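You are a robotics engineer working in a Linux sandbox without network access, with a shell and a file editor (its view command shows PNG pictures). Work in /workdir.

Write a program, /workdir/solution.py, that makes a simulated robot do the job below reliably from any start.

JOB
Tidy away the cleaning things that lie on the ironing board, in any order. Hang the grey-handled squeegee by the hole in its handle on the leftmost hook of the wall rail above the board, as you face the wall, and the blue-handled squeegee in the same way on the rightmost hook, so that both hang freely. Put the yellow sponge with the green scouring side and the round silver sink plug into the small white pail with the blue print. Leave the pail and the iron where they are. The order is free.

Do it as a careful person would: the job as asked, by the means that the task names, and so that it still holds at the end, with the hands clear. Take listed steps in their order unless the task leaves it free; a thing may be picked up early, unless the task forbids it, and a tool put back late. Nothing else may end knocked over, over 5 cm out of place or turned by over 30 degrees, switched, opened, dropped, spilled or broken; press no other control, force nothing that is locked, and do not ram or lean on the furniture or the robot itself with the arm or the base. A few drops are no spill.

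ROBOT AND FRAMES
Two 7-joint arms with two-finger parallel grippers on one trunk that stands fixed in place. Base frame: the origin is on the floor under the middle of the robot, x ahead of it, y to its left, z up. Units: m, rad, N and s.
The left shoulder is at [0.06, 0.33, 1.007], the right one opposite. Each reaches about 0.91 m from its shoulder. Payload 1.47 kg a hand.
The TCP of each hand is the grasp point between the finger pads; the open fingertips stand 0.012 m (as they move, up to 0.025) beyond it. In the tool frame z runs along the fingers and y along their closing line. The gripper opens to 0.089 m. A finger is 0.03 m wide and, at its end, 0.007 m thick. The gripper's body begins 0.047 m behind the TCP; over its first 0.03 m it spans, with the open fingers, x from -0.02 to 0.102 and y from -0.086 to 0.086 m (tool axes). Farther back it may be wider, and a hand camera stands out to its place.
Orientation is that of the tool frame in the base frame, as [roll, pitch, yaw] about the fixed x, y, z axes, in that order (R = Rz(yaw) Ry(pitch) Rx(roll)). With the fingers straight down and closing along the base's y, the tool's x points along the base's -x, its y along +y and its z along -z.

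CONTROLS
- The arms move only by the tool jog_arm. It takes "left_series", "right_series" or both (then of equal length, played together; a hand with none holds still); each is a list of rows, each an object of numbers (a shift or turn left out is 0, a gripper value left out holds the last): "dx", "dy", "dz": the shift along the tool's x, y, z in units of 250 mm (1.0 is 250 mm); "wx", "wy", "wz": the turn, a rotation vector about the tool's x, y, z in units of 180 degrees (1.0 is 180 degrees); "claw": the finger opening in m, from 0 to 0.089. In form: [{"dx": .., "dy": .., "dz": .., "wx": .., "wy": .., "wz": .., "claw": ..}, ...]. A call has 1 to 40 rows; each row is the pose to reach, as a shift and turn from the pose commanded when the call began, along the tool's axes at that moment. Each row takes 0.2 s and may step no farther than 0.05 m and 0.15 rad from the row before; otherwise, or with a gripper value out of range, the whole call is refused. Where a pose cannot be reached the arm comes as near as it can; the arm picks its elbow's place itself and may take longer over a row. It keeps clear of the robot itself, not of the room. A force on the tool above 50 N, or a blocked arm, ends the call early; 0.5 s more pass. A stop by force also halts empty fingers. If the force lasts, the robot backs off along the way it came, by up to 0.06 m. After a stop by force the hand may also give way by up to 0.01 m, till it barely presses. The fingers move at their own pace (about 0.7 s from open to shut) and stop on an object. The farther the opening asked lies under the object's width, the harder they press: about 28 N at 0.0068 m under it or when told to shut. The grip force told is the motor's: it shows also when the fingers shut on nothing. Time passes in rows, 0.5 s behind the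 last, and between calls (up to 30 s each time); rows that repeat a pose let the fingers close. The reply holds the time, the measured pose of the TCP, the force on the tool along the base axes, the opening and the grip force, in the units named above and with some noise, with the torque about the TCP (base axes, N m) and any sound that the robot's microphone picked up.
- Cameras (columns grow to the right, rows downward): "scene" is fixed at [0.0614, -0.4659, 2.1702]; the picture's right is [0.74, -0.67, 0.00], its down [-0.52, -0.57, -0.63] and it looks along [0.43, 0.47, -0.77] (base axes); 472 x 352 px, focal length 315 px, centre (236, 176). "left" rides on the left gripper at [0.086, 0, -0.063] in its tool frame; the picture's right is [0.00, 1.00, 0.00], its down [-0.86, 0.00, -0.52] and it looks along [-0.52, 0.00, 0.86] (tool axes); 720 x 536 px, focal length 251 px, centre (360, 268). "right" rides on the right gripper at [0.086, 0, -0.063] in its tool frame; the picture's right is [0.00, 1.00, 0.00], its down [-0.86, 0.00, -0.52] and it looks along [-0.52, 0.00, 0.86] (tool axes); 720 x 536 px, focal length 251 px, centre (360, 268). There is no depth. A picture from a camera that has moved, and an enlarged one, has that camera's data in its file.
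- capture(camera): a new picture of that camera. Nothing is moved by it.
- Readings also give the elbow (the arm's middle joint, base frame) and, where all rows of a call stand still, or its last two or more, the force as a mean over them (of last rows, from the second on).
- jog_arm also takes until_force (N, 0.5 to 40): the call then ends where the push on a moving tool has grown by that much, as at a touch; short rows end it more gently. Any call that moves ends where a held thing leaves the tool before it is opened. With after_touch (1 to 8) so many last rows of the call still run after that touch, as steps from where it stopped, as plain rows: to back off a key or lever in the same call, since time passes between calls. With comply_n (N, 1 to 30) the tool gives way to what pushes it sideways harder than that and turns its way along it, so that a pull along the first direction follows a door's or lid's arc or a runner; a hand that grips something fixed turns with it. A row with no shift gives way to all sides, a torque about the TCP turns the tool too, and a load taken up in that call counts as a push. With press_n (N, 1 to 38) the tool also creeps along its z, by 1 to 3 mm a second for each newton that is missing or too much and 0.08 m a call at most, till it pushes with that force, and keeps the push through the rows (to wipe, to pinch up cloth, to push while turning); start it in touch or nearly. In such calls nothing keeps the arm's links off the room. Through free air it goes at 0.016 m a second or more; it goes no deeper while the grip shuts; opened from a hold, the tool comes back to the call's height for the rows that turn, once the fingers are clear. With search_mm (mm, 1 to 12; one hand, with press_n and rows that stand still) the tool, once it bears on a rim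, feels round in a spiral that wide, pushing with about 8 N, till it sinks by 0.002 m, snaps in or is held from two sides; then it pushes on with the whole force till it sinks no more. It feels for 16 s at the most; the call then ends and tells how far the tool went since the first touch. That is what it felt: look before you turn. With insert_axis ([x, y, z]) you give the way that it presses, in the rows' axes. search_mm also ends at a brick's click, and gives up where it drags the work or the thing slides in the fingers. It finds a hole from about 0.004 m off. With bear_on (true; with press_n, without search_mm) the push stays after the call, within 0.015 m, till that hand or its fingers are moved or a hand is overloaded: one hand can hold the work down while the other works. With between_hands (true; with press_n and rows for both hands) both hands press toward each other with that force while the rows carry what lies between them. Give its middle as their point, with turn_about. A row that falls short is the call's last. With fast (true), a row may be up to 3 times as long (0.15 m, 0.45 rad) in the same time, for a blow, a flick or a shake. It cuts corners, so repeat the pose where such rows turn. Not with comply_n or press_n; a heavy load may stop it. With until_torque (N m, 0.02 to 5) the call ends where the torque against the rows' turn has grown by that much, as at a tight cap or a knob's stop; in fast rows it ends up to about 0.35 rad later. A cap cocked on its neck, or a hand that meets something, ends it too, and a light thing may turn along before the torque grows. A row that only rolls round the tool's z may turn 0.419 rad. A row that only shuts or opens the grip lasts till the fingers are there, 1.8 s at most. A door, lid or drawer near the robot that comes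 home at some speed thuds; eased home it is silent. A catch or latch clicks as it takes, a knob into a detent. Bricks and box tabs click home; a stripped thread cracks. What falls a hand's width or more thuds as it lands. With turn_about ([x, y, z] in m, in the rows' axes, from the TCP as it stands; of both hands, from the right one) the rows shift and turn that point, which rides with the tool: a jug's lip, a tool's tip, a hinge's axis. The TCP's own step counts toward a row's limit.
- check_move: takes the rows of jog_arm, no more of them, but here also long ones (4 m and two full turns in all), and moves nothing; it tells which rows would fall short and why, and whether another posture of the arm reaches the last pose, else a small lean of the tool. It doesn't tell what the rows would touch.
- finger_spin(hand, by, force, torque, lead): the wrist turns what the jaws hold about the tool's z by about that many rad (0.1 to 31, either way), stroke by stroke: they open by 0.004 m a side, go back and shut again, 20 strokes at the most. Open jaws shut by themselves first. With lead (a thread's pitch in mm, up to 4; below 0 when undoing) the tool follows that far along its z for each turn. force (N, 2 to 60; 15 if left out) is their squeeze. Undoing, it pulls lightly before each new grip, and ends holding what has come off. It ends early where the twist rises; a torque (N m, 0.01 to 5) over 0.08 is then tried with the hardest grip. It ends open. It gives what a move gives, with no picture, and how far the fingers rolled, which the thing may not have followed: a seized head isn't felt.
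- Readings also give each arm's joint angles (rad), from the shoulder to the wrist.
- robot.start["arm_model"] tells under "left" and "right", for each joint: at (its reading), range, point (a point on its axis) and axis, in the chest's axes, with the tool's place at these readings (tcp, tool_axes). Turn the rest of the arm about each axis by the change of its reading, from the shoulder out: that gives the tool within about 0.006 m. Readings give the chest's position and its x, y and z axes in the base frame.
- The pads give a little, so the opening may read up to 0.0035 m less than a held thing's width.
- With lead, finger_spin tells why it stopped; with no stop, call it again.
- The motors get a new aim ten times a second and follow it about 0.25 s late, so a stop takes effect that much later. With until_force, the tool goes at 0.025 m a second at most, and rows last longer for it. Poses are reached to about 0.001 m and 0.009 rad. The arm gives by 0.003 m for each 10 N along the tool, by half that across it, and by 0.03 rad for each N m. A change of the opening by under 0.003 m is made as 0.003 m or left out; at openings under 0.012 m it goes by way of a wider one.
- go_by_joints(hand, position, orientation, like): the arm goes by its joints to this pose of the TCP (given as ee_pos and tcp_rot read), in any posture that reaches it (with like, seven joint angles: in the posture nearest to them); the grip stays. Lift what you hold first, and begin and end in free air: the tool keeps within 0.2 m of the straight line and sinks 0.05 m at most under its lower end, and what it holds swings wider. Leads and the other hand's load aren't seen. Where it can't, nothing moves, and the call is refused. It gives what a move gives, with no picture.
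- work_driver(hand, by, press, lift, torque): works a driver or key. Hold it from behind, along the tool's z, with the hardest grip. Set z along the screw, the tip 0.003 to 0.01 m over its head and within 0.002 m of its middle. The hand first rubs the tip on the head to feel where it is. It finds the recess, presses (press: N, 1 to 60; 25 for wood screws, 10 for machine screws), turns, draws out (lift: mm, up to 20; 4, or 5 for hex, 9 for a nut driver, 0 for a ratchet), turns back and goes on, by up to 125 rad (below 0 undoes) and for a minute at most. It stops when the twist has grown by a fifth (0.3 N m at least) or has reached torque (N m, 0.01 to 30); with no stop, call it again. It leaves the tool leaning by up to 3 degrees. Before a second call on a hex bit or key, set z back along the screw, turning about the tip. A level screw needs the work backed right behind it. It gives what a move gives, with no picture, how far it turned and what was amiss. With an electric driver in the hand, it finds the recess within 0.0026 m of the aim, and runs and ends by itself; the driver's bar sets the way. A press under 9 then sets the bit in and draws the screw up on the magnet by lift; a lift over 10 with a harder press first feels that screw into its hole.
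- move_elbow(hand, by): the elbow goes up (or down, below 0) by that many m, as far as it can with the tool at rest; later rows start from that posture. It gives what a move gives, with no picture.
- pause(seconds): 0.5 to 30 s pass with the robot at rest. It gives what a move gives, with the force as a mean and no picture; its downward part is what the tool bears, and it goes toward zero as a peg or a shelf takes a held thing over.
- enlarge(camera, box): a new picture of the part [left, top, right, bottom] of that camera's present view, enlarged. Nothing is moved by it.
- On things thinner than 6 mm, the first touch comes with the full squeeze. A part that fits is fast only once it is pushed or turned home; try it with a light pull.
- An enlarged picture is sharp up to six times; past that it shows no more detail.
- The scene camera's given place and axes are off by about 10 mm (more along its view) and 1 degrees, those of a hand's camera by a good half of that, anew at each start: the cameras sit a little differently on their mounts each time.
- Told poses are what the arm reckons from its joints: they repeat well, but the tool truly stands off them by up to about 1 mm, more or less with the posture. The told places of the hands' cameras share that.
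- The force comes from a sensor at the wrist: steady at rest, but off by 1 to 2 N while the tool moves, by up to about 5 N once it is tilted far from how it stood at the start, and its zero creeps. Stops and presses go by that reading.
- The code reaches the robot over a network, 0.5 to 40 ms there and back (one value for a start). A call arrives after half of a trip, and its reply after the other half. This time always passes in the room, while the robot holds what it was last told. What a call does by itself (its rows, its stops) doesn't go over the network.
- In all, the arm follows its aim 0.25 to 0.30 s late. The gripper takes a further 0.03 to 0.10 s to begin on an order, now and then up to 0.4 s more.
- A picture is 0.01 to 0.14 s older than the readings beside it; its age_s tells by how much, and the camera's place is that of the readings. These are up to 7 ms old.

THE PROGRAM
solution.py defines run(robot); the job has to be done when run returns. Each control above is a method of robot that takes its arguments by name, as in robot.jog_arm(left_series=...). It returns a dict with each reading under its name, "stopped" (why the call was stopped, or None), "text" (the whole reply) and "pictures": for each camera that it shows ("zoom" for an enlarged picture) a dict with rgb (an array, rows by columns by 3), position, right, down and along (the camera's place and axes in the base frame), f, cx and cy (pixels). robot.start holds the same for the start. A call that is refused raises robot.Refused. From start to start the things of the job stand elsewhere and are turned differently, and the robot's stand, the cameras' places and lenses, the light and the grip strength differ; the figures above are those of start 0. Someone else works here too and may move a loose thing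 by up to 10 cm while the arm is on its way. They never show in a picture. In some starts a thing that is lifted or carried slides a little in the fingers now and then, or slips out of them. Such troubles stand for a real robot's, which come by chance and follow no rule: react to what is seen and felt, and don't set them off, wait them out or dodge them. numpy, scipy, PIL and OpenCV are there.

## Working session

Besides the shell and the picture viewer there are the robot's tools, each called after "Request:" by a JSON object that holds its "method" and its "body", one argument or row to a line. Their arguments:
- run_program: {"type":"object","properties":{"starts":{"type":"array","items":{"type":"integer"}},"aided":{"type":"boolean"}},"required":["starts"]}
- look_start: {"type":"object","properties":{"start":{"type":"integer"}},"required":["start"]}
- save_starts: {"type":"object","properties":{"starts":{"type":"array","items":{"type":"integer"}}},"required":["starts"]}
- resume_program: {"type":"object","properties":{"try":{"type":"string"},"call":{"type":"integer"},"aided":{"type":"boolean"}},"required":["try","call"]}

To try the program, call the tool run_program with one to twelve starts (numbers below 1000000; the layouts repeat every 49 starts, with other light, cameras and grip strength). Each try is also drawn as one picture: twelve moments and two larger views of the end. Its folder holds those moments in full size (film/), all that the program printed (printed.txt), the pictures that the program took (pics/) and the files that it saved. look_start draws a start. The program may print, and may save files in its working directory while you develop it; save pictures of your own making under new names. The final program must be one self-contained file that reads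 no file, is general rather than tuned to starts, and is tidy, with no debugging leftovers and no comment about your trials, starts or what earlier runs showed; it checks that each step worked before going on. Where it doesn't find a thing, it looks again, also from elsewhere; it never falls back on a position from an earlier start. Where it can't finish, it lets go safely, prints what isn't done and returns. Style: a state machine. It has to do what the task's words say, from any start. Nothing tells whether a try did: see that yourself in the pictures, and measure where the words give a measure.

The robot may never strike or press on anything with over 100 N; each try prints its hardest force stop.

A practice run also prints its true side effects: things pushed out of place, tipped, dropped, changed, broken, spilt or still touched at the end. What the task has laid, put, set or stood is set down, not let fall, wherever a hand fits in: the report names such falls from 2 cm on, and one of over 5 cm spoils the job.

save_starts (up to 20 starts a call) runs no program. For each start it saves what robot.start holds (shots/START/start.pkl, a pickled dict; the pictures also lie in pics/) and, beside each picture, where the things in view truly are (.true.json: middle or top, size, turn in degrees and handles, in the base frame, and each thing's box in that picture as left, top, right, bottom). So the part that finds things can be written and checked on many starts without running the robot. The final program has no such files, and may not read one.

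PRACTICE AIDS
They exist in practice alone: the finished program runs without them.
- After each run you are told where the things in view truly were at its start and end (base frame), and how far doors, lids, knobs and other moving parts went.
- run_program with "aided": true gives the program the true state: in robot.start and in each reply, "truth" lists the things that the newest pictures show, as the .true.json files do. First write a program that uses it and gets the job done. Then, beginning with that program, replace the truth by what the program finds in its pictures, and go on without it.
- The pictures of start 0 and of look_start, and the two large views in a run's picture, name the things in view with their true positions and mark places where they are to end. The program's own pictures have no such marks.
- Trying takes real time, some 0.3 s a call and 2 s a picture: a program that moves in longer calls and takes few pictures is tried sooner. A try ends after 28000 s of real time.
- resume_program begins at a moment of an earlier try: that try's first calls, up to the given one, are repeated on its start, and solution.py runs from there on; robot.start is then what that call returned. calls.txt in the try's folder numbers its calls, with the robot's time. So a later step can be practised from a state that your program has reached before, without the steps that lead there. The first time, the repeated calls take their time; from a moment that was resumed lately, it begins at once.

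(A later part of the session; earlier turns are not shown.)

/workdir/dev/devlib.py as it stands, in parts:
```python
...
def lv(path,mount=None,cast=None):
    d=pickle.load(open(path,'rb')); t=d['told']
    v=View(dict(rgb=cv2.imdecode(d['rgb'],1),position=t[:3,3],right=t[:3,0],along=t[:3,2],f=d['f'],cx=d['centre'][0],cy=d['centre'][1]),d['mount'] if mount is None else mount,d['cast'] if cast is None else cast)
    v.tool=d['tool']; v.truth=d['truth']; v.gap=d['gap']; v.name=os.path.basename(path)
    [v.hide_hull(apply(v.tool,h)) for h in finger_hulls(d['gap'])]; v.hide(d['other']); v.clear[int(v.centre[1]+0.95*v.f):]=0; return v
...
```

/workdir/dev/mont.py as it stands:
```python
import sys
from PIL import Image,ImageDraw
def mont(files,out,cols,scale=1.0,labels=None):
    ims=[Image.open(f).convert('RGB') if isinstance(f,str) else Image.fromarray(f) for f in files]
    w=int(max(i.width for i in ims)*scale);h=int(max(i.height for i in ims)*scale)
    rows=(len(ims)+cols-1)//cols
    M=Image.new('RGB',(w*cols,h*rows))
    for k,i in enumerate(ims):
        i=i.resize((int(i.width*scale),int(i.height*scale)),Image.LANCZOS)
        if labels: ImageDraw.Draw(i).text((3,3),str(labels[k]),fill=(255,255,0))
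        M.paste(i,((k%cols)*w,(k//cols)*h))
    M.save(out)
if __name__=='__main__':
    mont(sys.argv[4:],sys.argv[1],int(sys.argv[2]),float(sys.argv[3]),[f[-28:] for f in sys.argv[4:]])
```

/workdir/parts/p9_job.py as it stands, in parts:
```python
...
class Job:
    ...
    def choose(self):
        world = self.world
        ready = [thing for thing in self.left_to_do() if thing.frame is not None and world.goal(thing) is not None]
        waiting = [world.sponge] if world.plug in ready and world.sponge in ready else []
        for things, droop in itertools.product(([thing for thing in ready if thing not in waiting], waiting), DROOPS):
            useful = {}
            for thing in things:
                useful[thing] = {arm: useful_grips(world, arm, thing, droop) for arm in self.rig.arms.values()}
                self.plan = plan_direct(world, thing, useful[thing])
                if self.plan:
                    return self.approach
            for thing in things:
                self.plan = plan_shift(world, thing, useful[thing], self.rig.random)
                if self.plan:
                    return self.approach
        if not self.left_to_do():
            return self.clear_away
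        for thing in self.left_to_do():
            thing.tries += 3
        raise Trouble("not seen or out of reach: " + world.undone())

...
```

Request:
{"method": "run_program", "body": {
  "starts": [333,327,300,289,320,282]
}}

```text
start 333: the program ran to its end; ended at 1156 s after 831 calls; force stops 0; side effects: squeegee was dropped, not set down; squeegee was dropped, not set down; sponge was dropped, not set down; sponge was let fall 16 cm into its place; picture: runs/042_start333/film.png
truly, at the start (base frame, m): plug middle [0.26, -0.136, 0.893], turned -69.0 degrees; yogurt pail middle [0.415, -0.088, 0.937], turned 4.0 degrees; squeegee middle [0.407, 0.19, 0.892], turned -108.0 degrees; left laundry hook rail hook top [0.59, 0.2, 1.555], turned -90.0 degrees; squeegee middle [0.315, -0.313, 0.892], turned -1.0 degrees; right laundry hook rail hook top [0.59, -0.3, 1.555], turned -90.0 degrees; sponge middle [0.262, -0.022, 0.895], turned 89.0 degrees; iron heat dial middle [0.375, 0.468, 0.939], turned to 0.0 degrees (shut 0.0, open 270.0); pail handle middle [0.418, -0.135, 0.949], turned to -0.0 degrees (shut 0.0, open 200.0); iron middle [0.36, 0.468, 0.936], turned 0.0 degrees; wool wash bottle middle [0.406, 0.657, 1.465], turned -117.0 degrees; wool wash bottle middle [0.502, 0.656, 1.465], turned -98.0 degrees
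truly, at the end (base frame, m): plug middle [0.441, -0.103, 0.897], turned -66.0 degrees; yogurt pail middle [0.415, -0.088, 0.937], turned 4.0 degrees; squeegee middle [0.585, 0.2, 1.472], turned 89.0 degrees; left laundry hook rail hook top [0.59, 0.2, 1.555], turned -90.0 degrees; squeegee middle [0.585, -0.3, 1.472], turned 89.0 degrees; right laundry hook rail hook top [0.59, -0.3, 1.555], turned -90.0 degrees; sponge middle [0.4, -0.09, 0.913], turned 103.0 degrees; wool wash bottle middle [0.406, 0.657, 1.465], turned -117.0 degrees; cedar balls box middle [0.397, 0.768, 1.43], turned -93.0 degrees; iron heat dial middle [0.375, 0.468, 0.939], turned to 0.0 degrees (shut 0.0, open 270.0); wool wash bottle middle [0.502, 0.656, 1.465], turned -98.0 degrees; cedar balls box middle [0.477, 0.769, 1.43], turned -89.0 degrees; iron middle [0.36, 0.468, 0.936], turned 0.0 degrees
truly, parts that move: iron heat dial turns from 0 (shut) to 270 (open) degrees: 0 at the start, 0 to 0 on the way, 0 at the end; pail handle turns from 0 (shut) to 200 (open) degrees: -0 at the start, -0 to -0 on the way, -0 at the end
all is tidied away

start 327: the program ran to its end; ended at 1315 s after 873 calls; force stops 1, the hardest at 50 N; side effects: squeegee was dropped, not set down; squeegee was dropped, not set down; tub drain plug was dropped, not set down; sponge was dropped, not set down; plug was let fall 15 cm into its place; sponge was let fall 16 cm into its place; picture: runs/042_start327/film.png
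truly, at the start (base frame, m): plug middle [0.316, -0.05, 0.893], turned 12.0 degrees; yogurt pail middle [0.53, 0.041, 0.937], turned -90.0 degrees; squeegee middle [0.43, 0.302, 0.892], turned 169.0 degrees; left laundry hook rail hook top [0.69, 0.0, 1.555], turned -90.0 degrees; squeegee middle [0.5, -0.192, 0.892], turned -87.0 degrees; right laundry hook rail hook top [0.69, -0.5, 1.555], turned -90.0 degrees; sponge middle [0.349, 0.08, 0.895], turned 106.0 degrees; wool wash bottle middle [0.506, 0.457, 1.465], turned -117.0 degrees; cedar balls box middle [0.497, 0.568, 1.43], turned -93.0 degrees; wool wash bottle middle [0.602, 0.456, 1.465], turned -98.0 degrees; cedar balls box middle [0.577, 0.569, 1.43], turned -89.0 degrees; iron heat dial middle [0.475, 0.57, 0.939], turned to 0.0 degrees (shut 0.0, open 270.0); pail handle middle [0.483, 0.041, 0.949], turned to -0.0 degrees (shut 0.0, open 200.0); iron middle [0.46, 0.57, 0.936], turned 0.0 degrees
truly, at the end (base frame, m): plug middle [0.466, -0.057, 0.896], turned -146.0 degrees; yogurt pail middle [0.53, 0.041, 0.937], turned -90.0 degrees; squeegee middle [0.685, 0.0, 1.472], turned 89.0 degrees; left laundry hook rail hook top [0.69, 0.0, 1.555], turned -90.0 degrees; squeegee middle [0.686, -0.5, 1.472], turned 82.0 degrees; right laundry hook rail hook top [0.69, -0.5, 1.555], turned -90.0 degrees; sponge middle [0.526, 0.05, 0.899], turned 34.0 degrees; cedar balls box middle [0.497, 0.568, 1.43], turned -93.0 degrees; wool wash bottle middle [0.506, 0.457, 1.465], turned -117.0 degrees
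truly, parts that move: iron heat dial turns from 0 (shut) to 270 (open) degrees: 0 at the start, 0 to 0 on the way, 0 at the end; pail handle turns from 0 (shut) to 200 (open) degrees: -0 at the start, -0 to -0 on the way, -0 at the end
not done: sink plug

start 300: the program ran to its end; ended at 1259 s after 795 calls; force stops 0; side effects: squeegee was dropped, not set down; squeegee was dropped, not set down; tub drain plug was dropped, not set down; plug was let fall 13 cm into its place; picture: runs/042_start300/film.png
truly, at the start (base frame, m): plug middle [0.24, 0.034, 0.893], turned -90.0 degrees; yogurt pail middle [0.442, 0.163, 0.937], turned 6.0 degrees; squeegee middle [0.351, 0.415, 0.892], turned 179.0 degrees; left laundry hook rail hook top [0.59, 0.2, 1.555], turned -90.0 degrees; squeegee middle [0.348, -0.128, 0.892], turned 174.0 degrees; right laundry hook rail hook top [0.59, -0.3, 1.555], turned -90.0 degrees; sponge middle [0.22, 0.148, 0.895], turned 35.0 degrees; pail handle middle [0.447, 0.116, 0.949], turned to -0.0 degrees (shut 0.0, open 200.0); wool wash bottle middle [0.406, 0.657, 1.465], turned -117.0 degrees; wool wash bottle middle [0.502, 0.656, 1.465], turned -98.0 degrees; iron heat dial middle [0.375, 0.643, 0.939], turned to 0.0 degrees (shut 0.0, open 270.0)
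truly, at the end (base frame, m): yogurt pail middle [0.446, 0.168, 0.937], turned 7.0 degrees; squeegee middle [0.451, 0.022, 0.928], turned 88.0 degrees; left laundry hook rail hook top [0.59, 0.2, 1.555], turned -90.0 degrees; squeegee middle [0.585, -0.3, 1.472], turned 89.0 degrees; right laundry hook rail hook top [0.59, -0.3, 1.555], turned -90.0 degrees; sponge middle [0.44, 0.171, 0.92], turned -93.0 degrees; wool wash bottle middle [0.406, 0.657, 1.465], turned -117.0 degrees; cedar balls box middle [0.397, 0.768, 1.43], turned -93.0 degrees; wool wash bottle middle [0.502, 0.656, 1.465], turned -98.0 degrees; cedar balls box middle [0.477, 0.769, 1.43], turned -89.0 degrees; iron middle [0.36, 0.643, 0.936], turned 0.0 degrees
truly, parts that move: pail handle turns from 0 (shut) to 200 (open) degrees: -0 at the start, -0 to -0 on the way, -0 at the end; iron heat dial turns from 0 (shut) to 270 (open) degrees: 0 at the start, 0 to 0 on the way, 0 at the end
not done: grey squeegee

start 289: the program ran to its end; ended at 988 s after 708 calls; force stops 0; side effects: squeegee was dropped, not set down; squeegee was dropped, not set down; sponge was dropped, not set down; sponge was let fall 15 cm into its place; picture: runs/042_start289/film.png
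truly, at the start (base frame, m): plug middle [0.312, 0.061, 0.893], turned 109.0 degrees; yogurt pail middle [0.482, 0.064, 0.937], turned -80.0 degrees; squeegee middle [0.446, 0.339, 0.892], turned -3.0 degrees; left laundry hook rail hook top [0.64, 0.15, 1.555], turned -90.0 degrees; squeegee middle [0.338, -0.172, 0.892], turned 92.0 degrees; right laundry hook rail hook top [0.64, -0.35, 1.555], turned -90.0 degrees; sponge middle [0.29, 0.171, 0.895], turned 0.0 degrees; wool wash bottle middle [0.456, 0.607, 1.465], turned -117.0 degrees; pail handle middle [0.436, 0.056, 0.949], turned to -0.0 degrees (shut 0.0, open 200.0); wool wash bottle middle [0.552, 0.606, 1.465], turned -98.0 degrees; iron heat dial middle [0.425, 0.62, 0.939], turned to 0.0 degrees (shut 0.0, open 270.0)
truly, at the end (base frame, m): plug middle [0.497, 0.091, 0.897], turned 109.0 degrees; yogurt pail middle [0.482, 0.064, 0.937], turned -80.0 degrees; squeegee middle [0.635, 0.15, 1.472], turned 89.0 degrees; left laundry hook rail hook top [0.64, 0.15, 1.555], turned -90.0 degrees; squeegee middle [0.635, -0.35, 1.472], turned 90.0 degrees; right laundry hook rail hook top [0.64, -0.35, 1.555], turned -90.0 degrees; sponge middle [0.469, 0.062, 0.913], turned -61.0 degrees; wool wash bottle middle [0.456, 0.607, 1.465], turned -117.0 degrees; cedar balls box middle [0.447, 0.718, 1.43], turned -93.0 degrees; iron heat dial middle [0.425, 0.62, 0.939], turned to 0.0 degrees (shut 0.0, open 270.0); cedar balls box middle [0.527, 0.719, 1.43], turned -89.0 degrees
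truly, parts that move: pail handle turns from 0 (shut) to 200 (open) degrees: -0 at the start, -0 to -0 on the way, -0 at the end; iron heat dial turns from 0 (shut) to 270 (open) degrees: 0 at the start, 0 to 0 on the way, 0 at the end
all is tidied away

start 320: the program ran to its end; ended at 911 s after 618 calls; force stops 0; side effects: squeegee is still touched; squeegee was dropped, not set down; tub drain plug was dropped, not set down; plug was let fall 16 cm into its place; picture: runs/042_start320/film.png
truly, at the start (base frame, m): plug middle [0.293, -0.001, 0.893], turned -78.0 degrees; yogurt pail middle [0.465, 0.086, 0.937], turned 175.0 degrees; squeegee middle [0.288, 0.321, 0.892], turned -83.0 degrees; left laundry hook rail hook top [0.79, 0.2, 1.555], turned -90.0 degrees; squeegee middle [0.393, -0.221, 0.892], turned 19.0 degrees; right laundry hook rail hook top [0.79, -0.3, 1.555], turned -90.0 degrees; sponge middle [0.303, 0.118, 0.895], turned -106.0 degrees; pail handle middle [0.469, 0.133, 0.949], turned to -0.0 degrees (shut 0.0, open 200.0); iron heat dial middle [0.376, 0.579, 0.939], turned to 0.0 degrees (shut 0.0, open 270.0); iron middle [0.361, 0.579, 0.936], turned 0.0 degrees
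truly, at the end (base frame, m): yogurt pail middle [0.465, 0.086, 0.937], turned 175.0 degrees; squeegee middle [0.148, 0.574, 1.212], turned -19.0 degrees; left laundry hook rail hook top [0.79, 0.2, 1.555], turned -90.0 degrees; squeegee middle [0.785, -0.3, 1.472], turned 90.0 degrees; right laundry hook rail hook top [0.79, -0.3, 1.555], turned -90.0 degrees; sponge middle [0.449, 0.094, 0.92], turned -117.0 degrees; iron middle [0.361, 0.579, 0.936], turned 0.0 degrees
truly, parts that move: pail handle turns from 0 (shut) to 200 (open) degrees: -0 at the start, -0 to -0 on the way, -0 at the end; iron heat dial turns from 0 (shut) to 270 (open) degrees: 0 at the start, 0 to 0 on the way, 0 at the end
not done: grey squeegee

start 282: the program ran to its end; ended at 1232 s after 778 calls; force stops 0; side effects: squeegee on the floor; squeegee on the floor; squeegee was dropped, not set down; squeegee was dropped, not set down; tub drain plug was dropped, not set down; sponge was dropped, not set down; picture: runs/042_start282/film.png
truly, at the start (base frame, m): plug middle [0.213, -0.087, 0.893], turned -160.0 degrees; yogurt pail middle [0.43, 0.094, 0.937], turned -90.0 degrees; squeegee middle [0.353, 0.386, 0.892], turned 148.0 degrees; left laundry hook rail hook top [0.59, 0.2, 1.555], turned -90.0 degrees; squeegee middle [0.438, -0.169, 0.892], turned 104.0 degrees; right laundry hook rail hook top [0.59, -0.3, 1.555], turned -90.0 degrees; sponge middle [0.21, 0.117, 0.895], turned -107.0 degrees; pail handle middle [0.383, 0.094, 0.949], turned to -0.0 degrees (shut 0.0, open 200.0); wool wash bottle middle [0.406, 0.657, 1.465], turned -117.0 degrees; iron heat dial middle [0.375, 0.623, 0.939], turned to 0.0 degrees (shut 0.0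, open 270.0); wool wash bottle middle [0.502, 0.656, 1.465], turned -98.0 degrees
truly, at the end (base frame, m): plug middle [0.402, 0.075, 0.897], turned -159.0 degrees; yogurt pail middle [0.432, 0.09, 0.937], turned -93.0 degrees; squeegee middle [0.329, -0.103, 0.012], turned 154.0 degrees; left laundry hook rail hook top [0.59, 0.2, 1.555], turned -90.0 degrees; squeegee middle [0.241, -0.466, 0.012], turned 125.0 degrees; right laundry hook rail hook top [0.59, -0.3, 1.555], turned -90.0 degrees; sponge middle [0.449, 0.095, 0.916], turned -57.0 degrees; wool wash bottle middle [0.406, 0.657, 1.465], turned -117.0 degrees; cedar balls box middle [0.397, 0.768, 1.43], turned -93.0 degrees; iron heat dial middle [0.375, 0.623, 0.939], turned to 0.0 degrees (shut 0.0, open 270.0); wool wash bottle middle [0.502, 0.656, 1.465], turned -98.0 degrees; cedar balls box middle [0.477, 0.769, 1.43], turned -89.0 degrees; iron middle [0.36, 0.623, 0.936], turned 0.0 degrees
truly, parts that move: pail handle turns from 0 (shut) to 200 (open) degrees: -0 at the start, -0 to -0 on the way, -0 at the end; iron heat dial turns from 0 (shut) to 270 (open) degrees: 0 at the start, 0 to 0 on the way, 0 at the end
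not done: grey squeegee, blue squeegee
```

```bash
cd /workdir && bash dev/final.sh >/dev/null; for s in 333 327 300 289 320 282; do echo "== $s"; awk '/^    view/{v=$2} /^!!|stopped:/{print "v" v, substr($0,1,120)}' runs/042_start$s/log.txt | grep -v "practice drop\|has slipped" | sed 's/!! //; s/squeegee/sq/; s/not seen or out of reach/NS/' | tr '\n' '|'; echo; done; cat dev/vv.py
```

```text
== 333
v20    stopped: stopped in row 30 (left hand): the force on the tool changed by as much as was asked; the commanded pose now|v25 DROP sponge [ 0.055 -0.505  0.197]|v33    stopped: stopped in row 13 (left hand): the force on the tool changed by as much as was asked; the commanded pose now|v33 align: the hand met something over the grey sq|v46 DROP grey sq [-0.03  -0.268  0.182]|v54 DROP grey sq [ 0.072 -0.144  0.595]|v85 DROP blue sq [-0.024 -0.682  0.191]|v98 DROP blue sq [ 0.066 -0.863  0.323]|v126 all is tidied away|
== 327
v19 align: the sink plug is not where it was|v26 DROP sink plug [ 0.026 -0.535  0.167]|v34 DROP sponge [ 0.064 -0.456  0.2  ]|v44 DROP grey sq [-0.018 -0.248  0.165]|v52 DROP grey sq [-0.009 -0.224  0.177]|v91 DROP blue sq [ 0.052 -0.776  0.181]|v126    stopped: stopped in row 11 (right hand): the force on the tool passed its limit at 50 N (the readings are from after |v126 check_goals: the right hand did not get there: stopped in row 11 (right hand): the force on the tool passed its limit|v132 choose: NS: sink plug|v136 choose: NS: sink plug|v140 choose: NS: sink plug|v145 not done: sink plug|
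== 300
v19 DROP sink plug [-0.087 -0.537  0.165]|v27 DROP sink plug [ 0.093 -0.396  0.167]|v35 DROP sponge [-0.02  -0.428  0.189]|v43 DROP sponge [ 0.009 -0.397  0.176]|v57 DROP blue sq [ 0.029 -0.598  0.521]|v65 DROP blue sq [ 0.066 -0.809  0.597]|v102 DROP grey sq [ 0.053 -0.519  0.382]|v108 choose: NS: grey sq|v114 choose: NS: grey sq|v120 choose: NS: grey sq|v124 not done: grey sq|
== 289
v19 the way to the sink plug is planned anew|v28 DROP sponge [ 0.07  -0.482  0.201]|v37 DROP grey sq [ 0.072 -0.203  0.176]|v44 DROP grey sq [ 0.087 -0.233  0.196]|v80 DROP blue sq [-0.    -0.799  0.16 ]|v108 all is tidied away|
== 320
v19 DROP sink plug [ 0.109 -0.421  0.178]|v27 DROP sponge [-0.058 -0.401  0.194]|v28 DROP sponge [-0.029 -0.411  0.188]|v37    stopped: stopped in row 30 (right hand): the force on the tool changed by as much as was asked; the commanded pose no|v41    stopped: stopped in row 3 (right hand): the held thing left the tool; the commanded pose is now the measured one|v41 grasp: the right hand did not get there: stopped in row 3 (right hand): the held thing left the tool; the commanded p|v49 DROP blue sq [ 0.084 -0.684  0.187]|v62 DROP blue sq [ 0.009 -0.773  0.167]|v94 sight_hook: the left arm finds no free way|v95 sight_hook: the left arm finds no free way|v96 sight_hook: the left arm finds no free way|v97 sight_hook: the left arm finds no free way|v97 go_to_place: the left arm finds no free way|v97 go_to_place: the left arm finds no free way|v97 go_to_place: the left arm finds no free way|v97 go_to_place: the left arm finds no free way|v97 go_to_place: the left arm finds no free way|v97 go_to_place: the left arm finds no free way|v97 go_to_place: the left arm finds no free way|v97 give_up: the left hand did not get there: out of reach|v97 not done: grey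 sq|
== 282
v19 grasp: the fingers did not close on the sink plug|v27 DROP sink plug [ 0.048 -0.488  0.167]|v35 DROP sponge [ 0.044 -0.488  0.2  ]|v45 DROP grey sq [-0.007 -0.243  0.21 ]|v53 DROP grey sq [ 0.106 -0.267  0.561]|v60 the way to the blue sq is planned anew|v64 a move of the right arm was refused: it found no way there; nothing moved|v64 a move of the right arm was refused: it found no way there; nothing moved|v64 DROP blue sq [ 0.092 -0.739  0.578]|v75 DROP blue sq [ 0.071 -0.818  0.595]|v83 choose: NS: grey sq, blue squeegee|v91 choose: NS: grey sq, blue squeegee|v99 align: the grey sq is not where it was|v107 not done: grey sq, blue squeegee|
from devlib import *
# vv.py run cols scale n1 n2 ...
r=glob.glob(f'runs/{sys.argv[1]}*')[0]; ims=[];L=[]
for n in sys.argv[4:]:
    f=glob.glob(f'{r}/v{int(n):03d}*')[0]; v=lv(f); im=v.rgb.copy(); im[v.clear==0]=im[v.clear==0]//4*3+np.array([40,0,0],np.uint8)
    d=pickle.load(open(f,'rb'))
    if d.get('held') is not None and v.f>300: draw(v,HANDLE,v.tool@d['held'],im)
    ims.append(im); L.append(v.name)
mont(ims,'view/a.png',int(sys.argv[2]),float(sys.argv[3]),L)
```

```bash
cd /workdir && awk '/view 89/,/view 97/' runs/042_start320/log.txt | cut -c1-150 | head -60; echo ======; awk '/view 123/,/view 127/' runs/042_start327/log.txt | cut -c1-330 | head -50; grep -h Style runs/042_start327/log.txt
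```

```text
    view 89
  # handle [ -0.7  -0.1   2.3   8.  -31.3   2.2] 0.36
> test_hook t=794 call 550
> let_go t=806 call 563
> check_goals t=811 call 566
    view 90
  # hangs [ -1.2   0.9   0.7 -16.1  13.1  17.5] 0.27
> choose t=812 call 568
> approach t=812 call 568 grey squeegee left lean 66 cost 4.3 
    jog 2 pred 0.03 plan 0.14
    jog 19 pred 0.16 plan 0.01
    jog 29 pred 0.11 plan 0.34
> align t=839 call 574
    view 91
    found grey squeegee q0.23 [0.2108 0.3122] -174 
    view 92
    found grey squeegee q0.22 [0.2094 0.3114] -174 
    view 93
    found grey squeegee q0.16 [0.2104 0.3116] -173 
    found grey squeegee q0.12 [0.3545 0.3247] 1 searched
> grasp t=850 call 584
  # gap 0.0285 26.4
> carry t=857 call 589
> sight_hook t=857 call 589
    view 94
  # handle [ -7.9   2.6 -20.6  16.  267.7  34.1] 0.35
!! sight_hook: the left arm finds no free way
> recover t=859 call 591
> carry t=862 call 592
> sight_hook t=862 call 592
    view 95
  # handle [ 0.8  0.1 -0.5 19.   3.   3.5] 0.39
!! sight_hook: the left arm finds no free way
> recover t=863 call 594
> carry t=866 call 595
> sight_hook t=866 call 595
    view 96
  # handle [ 0.5  0.  -0.4 15.7  2.6  1.9] 0.38
!! sight_hook: the left arm finds no free way
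> recover t=868 call 597
> carry t=870 call 598
> sight_hook t=870 call 598
    view 97
======
    view 123
  # handle [  0.8  -0.    1.4   9.4 -13.7   1.2] 0.32
  # guide [-0.   0.6  0.5] [-1.1  0.1 -0.9] [-8.5  1.5 -0.9] [-8.2  0.   0.6]
    view 124
  # handle [ 0.9  0.1 -0.2 -9.3  7.1 -3. ] 0.31
  # guide [-0.   0.4  0.5] [-1.1  0.1 -0.9] [-6.9  1.4 -1.8] [-6.2  0.  -0.3]
    view 125
  # handle [-0.1 -0.1  0.3 -0.8 -8.7 -1.9] 0.32
  # guide [0.1 0.3 0.5] [-1.1  0.1 -0.9] [-4.7  0.6 -2.1] [-4.   0.  -0.8]
    view 126
  # handle [ -0.1   0.2   0.4   4.4 -14.9  -0.7] 0.33
> test_hook t=1067 call 744
> let_go t=1079 call 757
> check_goals t=1084 call 760
   stopped: stopped in row 11 (right hand): the force on the tool passed its limit at 50 N (the readings are from after the stop); the commanded pose is now the measured one
!! check_goals: the right hand did not get there: stopped in row 11 (right hand): the force on the tool passed its limit at 50 N (the readings are from after the stop); the commanded pose is now the measured one
> recover t=1088 call 762
> set_up t=1088 call 762
> survey t=1088 call 762
    jog 6 pred 0.02 plan 0.26
    jog 7 pred 0.04 plan 0.27
    jog 3 pred 0.02 plan 0.17
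    view 127
  # Style(entry=20, spin=0, last=66, cost=0.88) [ 0.939 -0.274 -0.199  1.635 -1.59   0.721  1.419]
  # Style(entry=8, spin=0, last=82, cost=0.0) [ 0.485 -0.576 -0.531  1.965 -0.344 -0.005  0.065]
```

View /workdir/runs/042_start320/film.png

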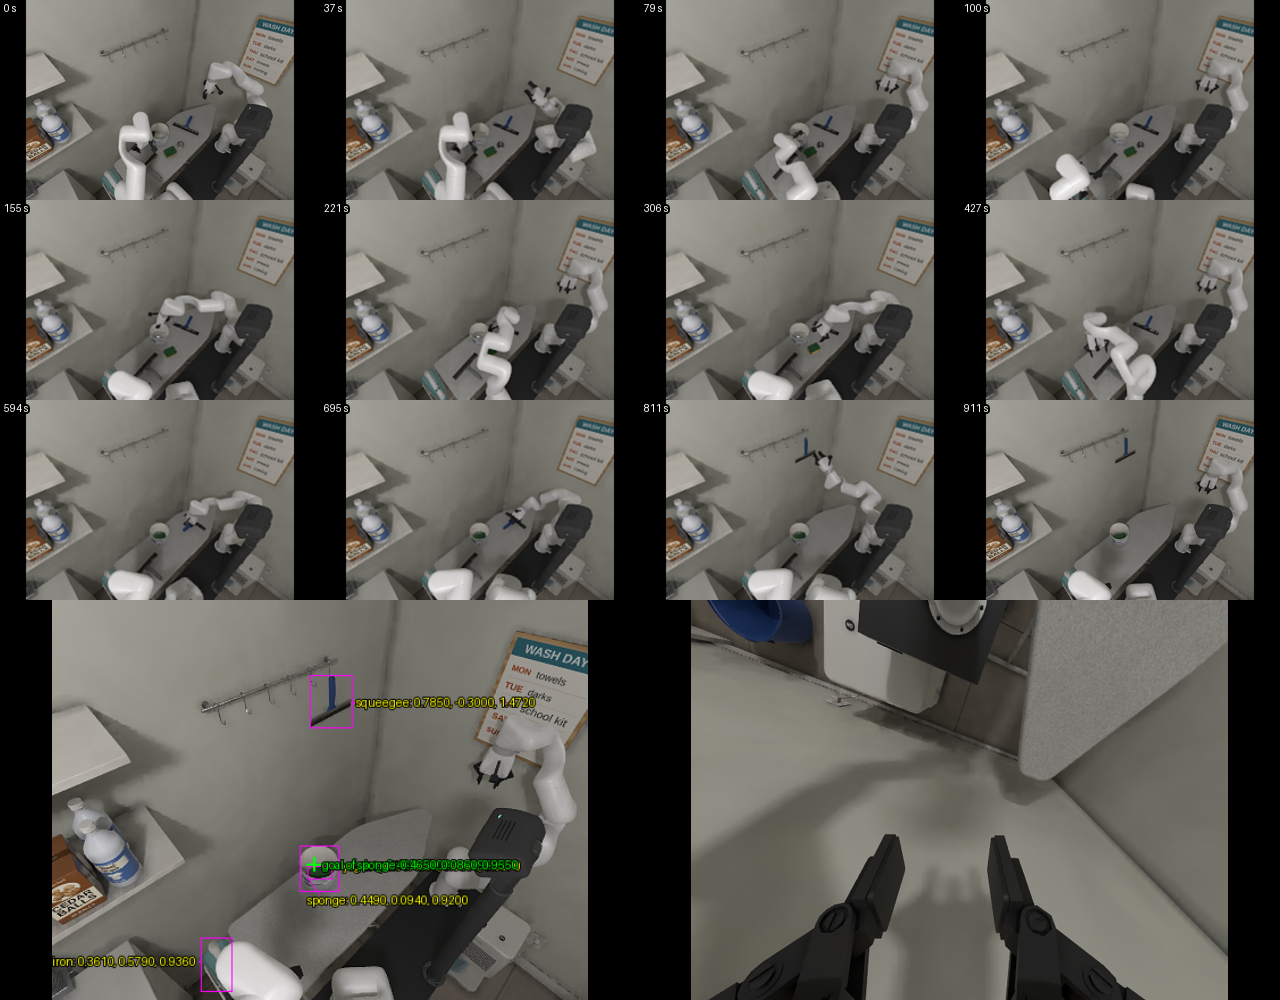

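```bash
cd /workdir && awk '/view 97/,0' runs/042_start320/log.txt | grep -v "carry\|recover" | cut -c1-150 | head -12;  awk '/view 97/,0' runs/042_start320/log.txt | grep recover | head -5; cat dev/fakejob.py; sed -n 40,80p dev/devlib.py; cat > solution.py <<'EOF'
import pickle
def run(robot):
    s={k:v for k,v in robot.start.items() if k!='pictures'}
    pickle.dump(s,open('state.pkl','wb'))
EOF
```

```text
    view 97
  # handle [-0.6  0.1  0.2 12.7 -9.7  2.8] 0.38
!! sight_hook: the left arm finds no free way
> go_to_place t=874 call 601
!! go_to_place: the left arm finds no free way
> go_to_place t=877 call 602
!! go_to_place: the left arm finds no free way
> go_to_place t=879 call 603
!! go_to_place: the left arm finds no free way
> go_to_place t=881 call 604
!! go_to_place: the left arm finds no free way
> go_to_place t=884 call 605
> recover t=872 call 600
> recover t=874 call 601
> recover t=877 call 602
> recover t=879 call 603
> recover t=881 call 604
"""whole state machine on the kinematic fake, with true places instead of perception"""
import devlib
from devlib import *
D=devlib
D.note=lambda *a: None
class TR2(TR):
    def state(job,st):
        G['job']=job; G['states'].append(st.__name__)
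        if st.__name__=='approach':
            p=job.plan; G['out'].append('%s%s %s %.0f c%.1f'%('SHIFT ' if p.place is not None else '',p.thing.name[:4],p.arm.hand[0],np.degrees(np.arctan2(p.grip.pose[2,0],abs(p.grip.pose[2,2]))),p.cost))
D.TR=TR2; G={}
droop=float(sys.argv[2]) if len(sys.argv)>2 else 0.04
D.locate_board=lambda V: G['w'].board.copy(); D.locate_rail=lambda V,b: G['w'].rail
D.calibrate=lambda V,p: np.r_[np.zeros(6),0.879]
def find_all(self,views):
    for a,b in zip([self.pail]+self.things,[G['w'].pail]+G['w'].things):
        if a.frame is None and not a.done: a.frame=b.frame
        a.sureness=2
World.find_all=find_all; World.in_pail=lambda *a: True; Thing.follow=lambda *a: True
D.locate_hook=lambda V,g: g; D.hangs=lambda *a: True
D.locate_handle=lambda v,g,p: G['job'].arm.pose@inverse(drooped(G['job'].plan.grip,droop))
Job.grip_is_right=Job.still_held=lambda s: True; Arm.feel=lambda *a: True
for s in eval(sys.argv[1]):
    d,t=shot(s); f=Fake(d,t); G.clear(); G.update(w=true_world(s),states=[],out=[]); t0=time.time()
    run(f); print(s,' | '.join(G['out']),'calls',f.calls,'%.0fs'%(time.time()-t0),flush=True)
        T=s.kin[h].tool_pose(s.q[h])[0]@s.cam[h]; return dict(s.start['pictures'][h],position=T[:3,3],right=T[:3,0],down=T[:3,1],along=T[:3,2])
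    def capture(s,camera): return dict(s.rep(),pictures={camera:s.pic(camera)})
    def enlarge(s,camera,box): return dict(s.rep(),pictures={'zoom':s.pic(camera)})

def alltruth(s):
    T={}
    for cam in('scene','left','right'):
        for x in json.load(open(f'/workdir/shots/{s}/pics/000_{cam}.true.json'))['things']:
            T.setdefault(x['name'],{})[tuple(x.get('centre',x.get('top')))]=x
    return {k:list(v.values()) for k,v in T.items()}
def startviews(d):
    out=[]
    for h in HANDS:
        T=pose(d[h+'_ee_pos'],Rotation.from_euler('xyz',d[h+'_tcp_rot']).as_matrix())
        out.append(View(d['pictures'][h]).hide(moved_balls(T,hand_balls(0.089)[:-3])))
    return out
def draw(view,outline,frame,im=None,col=(255,0,0)):
    im=view.rgb.copy() if im is None else im
    p=apply(frame,outline.points); side=unit(np.cross(p-view.eye,outline.tangents@frame[:3,:3].T))
    for u in view.project(p+side*outline.bulges[:,None]):
        if np.abs(u).max()<5000: cv2.circle(im,(int(u[0]),int(u[1])),1,col,-1)
    return im

def note(*a): print('  #',*a)
def lv(path,mount=None,cast=None):
    d=pickle.load(open(path,'rb')); t=d['told']
    v=View(dict(rgb=cv2.imdecode(d['rgb'],1),position=t[:3,3],right=t[:3,0],along=t[:3,2],f=d['f'],cx=d['centre'][0],cy=d['centre'][1]),d['mount'] if mount is None else mount,d['cast'] if cast is None else cast)
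    v.tool=d['tool']; v.truth=d['truth']; v.gap=d['gap']; v.name=os.path.basename(path)
    [v.hide_hull(apply(v.tool,h)) for h in finger_hulls(d['gap'])]; v.hide(d['other']); v.clear[int(v.centre[1]+0.95*v.f):]=0; return v
class TR:
    def found(*a): pass
    def save(*a): pass
    def jogged(*a): pass
def true_world(s,board=None):
    T=alltruth(s); b=pickle.load(open('/workdir/dev/boards.pkl','rb'))[s].copy(); b[2,3]=0.879; d=shot(s)[0]; w=World(b,np.vstack([Kinematics(d,h).body(np.array(d[h+'_joint angles']),hand_balls(OPEN)) for h in HANDS]))
    L=T.get('left laundry hook rail hook'); R=T.get('right laundry hook rail hook')
    yaw=np.radians((L or R)[0]['yaw']+90); l=np.array(L[0]['top']) if L else np.array(R[0]['top'])+0.5*heading(yaw+np.pi/2)
    w.rail=level(l,yaw)
    for th,n in((w.pail,'yogurt pail'),(w.plug,'plug'),(w.sponge,'sponge')): x=T[n][0]; th.frame=level([*x['centre'][:2],.879],np.radians(x['yaw']))
    sq=sorted(T['squeegee'],key=lambda x:-apply(inverse(b),x['centre'])[1])
    for th,x in zip(w.things[2:],sq): th.frame=level([*x['centre'][:2],.893],np.radians(x['yaw']-90))@pose([0.078,0,0])
```

Request:
{"method": "resume_program", "body": {
  "try": "042_start320",
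  "call": 600
}}

```text
start 320: the program ran to its end; ended at 872 s after 0 calls; force stops 0; side effects: squeegee is still touched; squeegee was dropped, not set down; tub drain plug was dropped, not set down; plug was let fall 16 cm into its place; picture: runs/043_start320/film.png
truly, at the start (base frame, m): plug middle [0.293, -0.001, 0.893], turned -78.0 degrees; yogurt pail middle [0.465, 0.086, 0.937], turned 175.0 degrees; squeegee middle [0.288, 0.321, 0.892], turned -83.0 degrees; left laundry hook rail hook top [0.79, 0.2, 1.555], turned -90.0 degrees; squeegee middle [0.393, -0.221, 0.892], turned 19.0 degrees; right laundry hook rail hook top [0.79, -0.3, 1.555], turned -90.0 degrees; sponge middle [0.303, 0.118, 0.895], turned -106.0 degrees; pail handle middle [0.469, 0.133, 0.949], turned to -0.0 degrees (shut 0.0, open 200.0); iron heat dial middle [0.376, 0.579, 0.939], turned to 0.0 degrees (shut 0.0, open 270.0); iron middle [0.361, 0.579, 0.936], turned 0.0 degrees
truly, at the end (base frame, m): plug middle [0.473, 0.091, 0.897], turned -169.0 degrees; yogurt pail middle [0.465, 0.086, 0.937], turned 175.0 degrees; squeegee middle [0.292, 0.321, 1.036], turned -82.0 degrees; left laundry hook rail hook top [0.79, 0.2, 1.555], turned -90.0 degrees; squeegee middle [0.785, -0.3, 1.472], turned 90.0 degrees; right laundry hook rail hook top [0.79, -0.3, 1.555], turned -90.0 degrees; sponge middle [0.449, 0.094, 0.92], turned -117.0 degrees; pail handle middle [0.469, 0.133, 0.949], turned to -0.0 degrees (shut 0.0, open 200.0); iron heat dial middle [0.376, 0.579, 0.939], turned to 0.0 degrees (shut 0.0, open 270.0); iron middle [0.361, 0.579, 0.936], turned 0.0 degrees; ironing board middle [0.361, 0.02, 0.439], turned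 -90.0 degrees
truly, parts that move: pail handle turns from 0 (shut) to 200 (open) degrees: -0 at the start, -0 to -0 on the way, -0 at the end; iron heat dial turns from 0 (shut) to 270 (open) degrees: 0 at the start, 0 to 0 on the way, 0 at the end
```

```bash
cd /workdir && bash dev/final.sh
```

```text
UNDEFINED top self
unused local seek {'total'}
write-only attrs set()
1899 lines ok
```

```bash
cd /workdir && awk '/view 26$/,/view 31$/' runs/042_start327/log.txt | grep -v jog | cut -c1-110 | tail -12; awk '/view 102$/,/view 107$/' runs/042_start300/log.txt | grep -v jog | cut -c1-110 | tail -6; python - <<'EOF'
import sys; sys.path.insert(0,'dev')
from devlib import *
ims=[];L=[]
for r,ns in (('042_start327',(28,29,30)),('042_start300',(104,105,106))):
    for n in ns:
        v=lv(glob.glob(f'runs/{r}/v{n:03d}*')[0]); ims.append(v.rgb); L.append(v.name)
mont(ims,'view/a.png',3,0.7,L)
EOF
```

```text
    view 27
    view 28
    view 29
    view 30
    found pail q0.41 [0.5311 0.0403] -0 searched
    found blue squeegee q0.35 [ 0.4211 -0.1958] -177 searched
    found grey squeegee q0.22 [0.4111 0.2335] -0 searched
    found sponge q0.42 [0.3496 0.0794] 106 searched
    found sink plug q0.07 [0.5124 0.2141] -0 searched
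> check_goals t=269 call 172
   JOINT off 0.67 dt 2.0 [ 1.527 -0.843 -1.007  1.436 -0.396  2.279 -1.925] [ 1.3761 -1.028  -0.7355  1.4694 -
    view 31
    view 105
    view 106
    found pail q0.29 [0.4481 0.1674] 0 searched
    found grey squeegee q0.16 [0.1957 0.4021] -89 searched
> check_goals t=1043 call 674
    view 107
```

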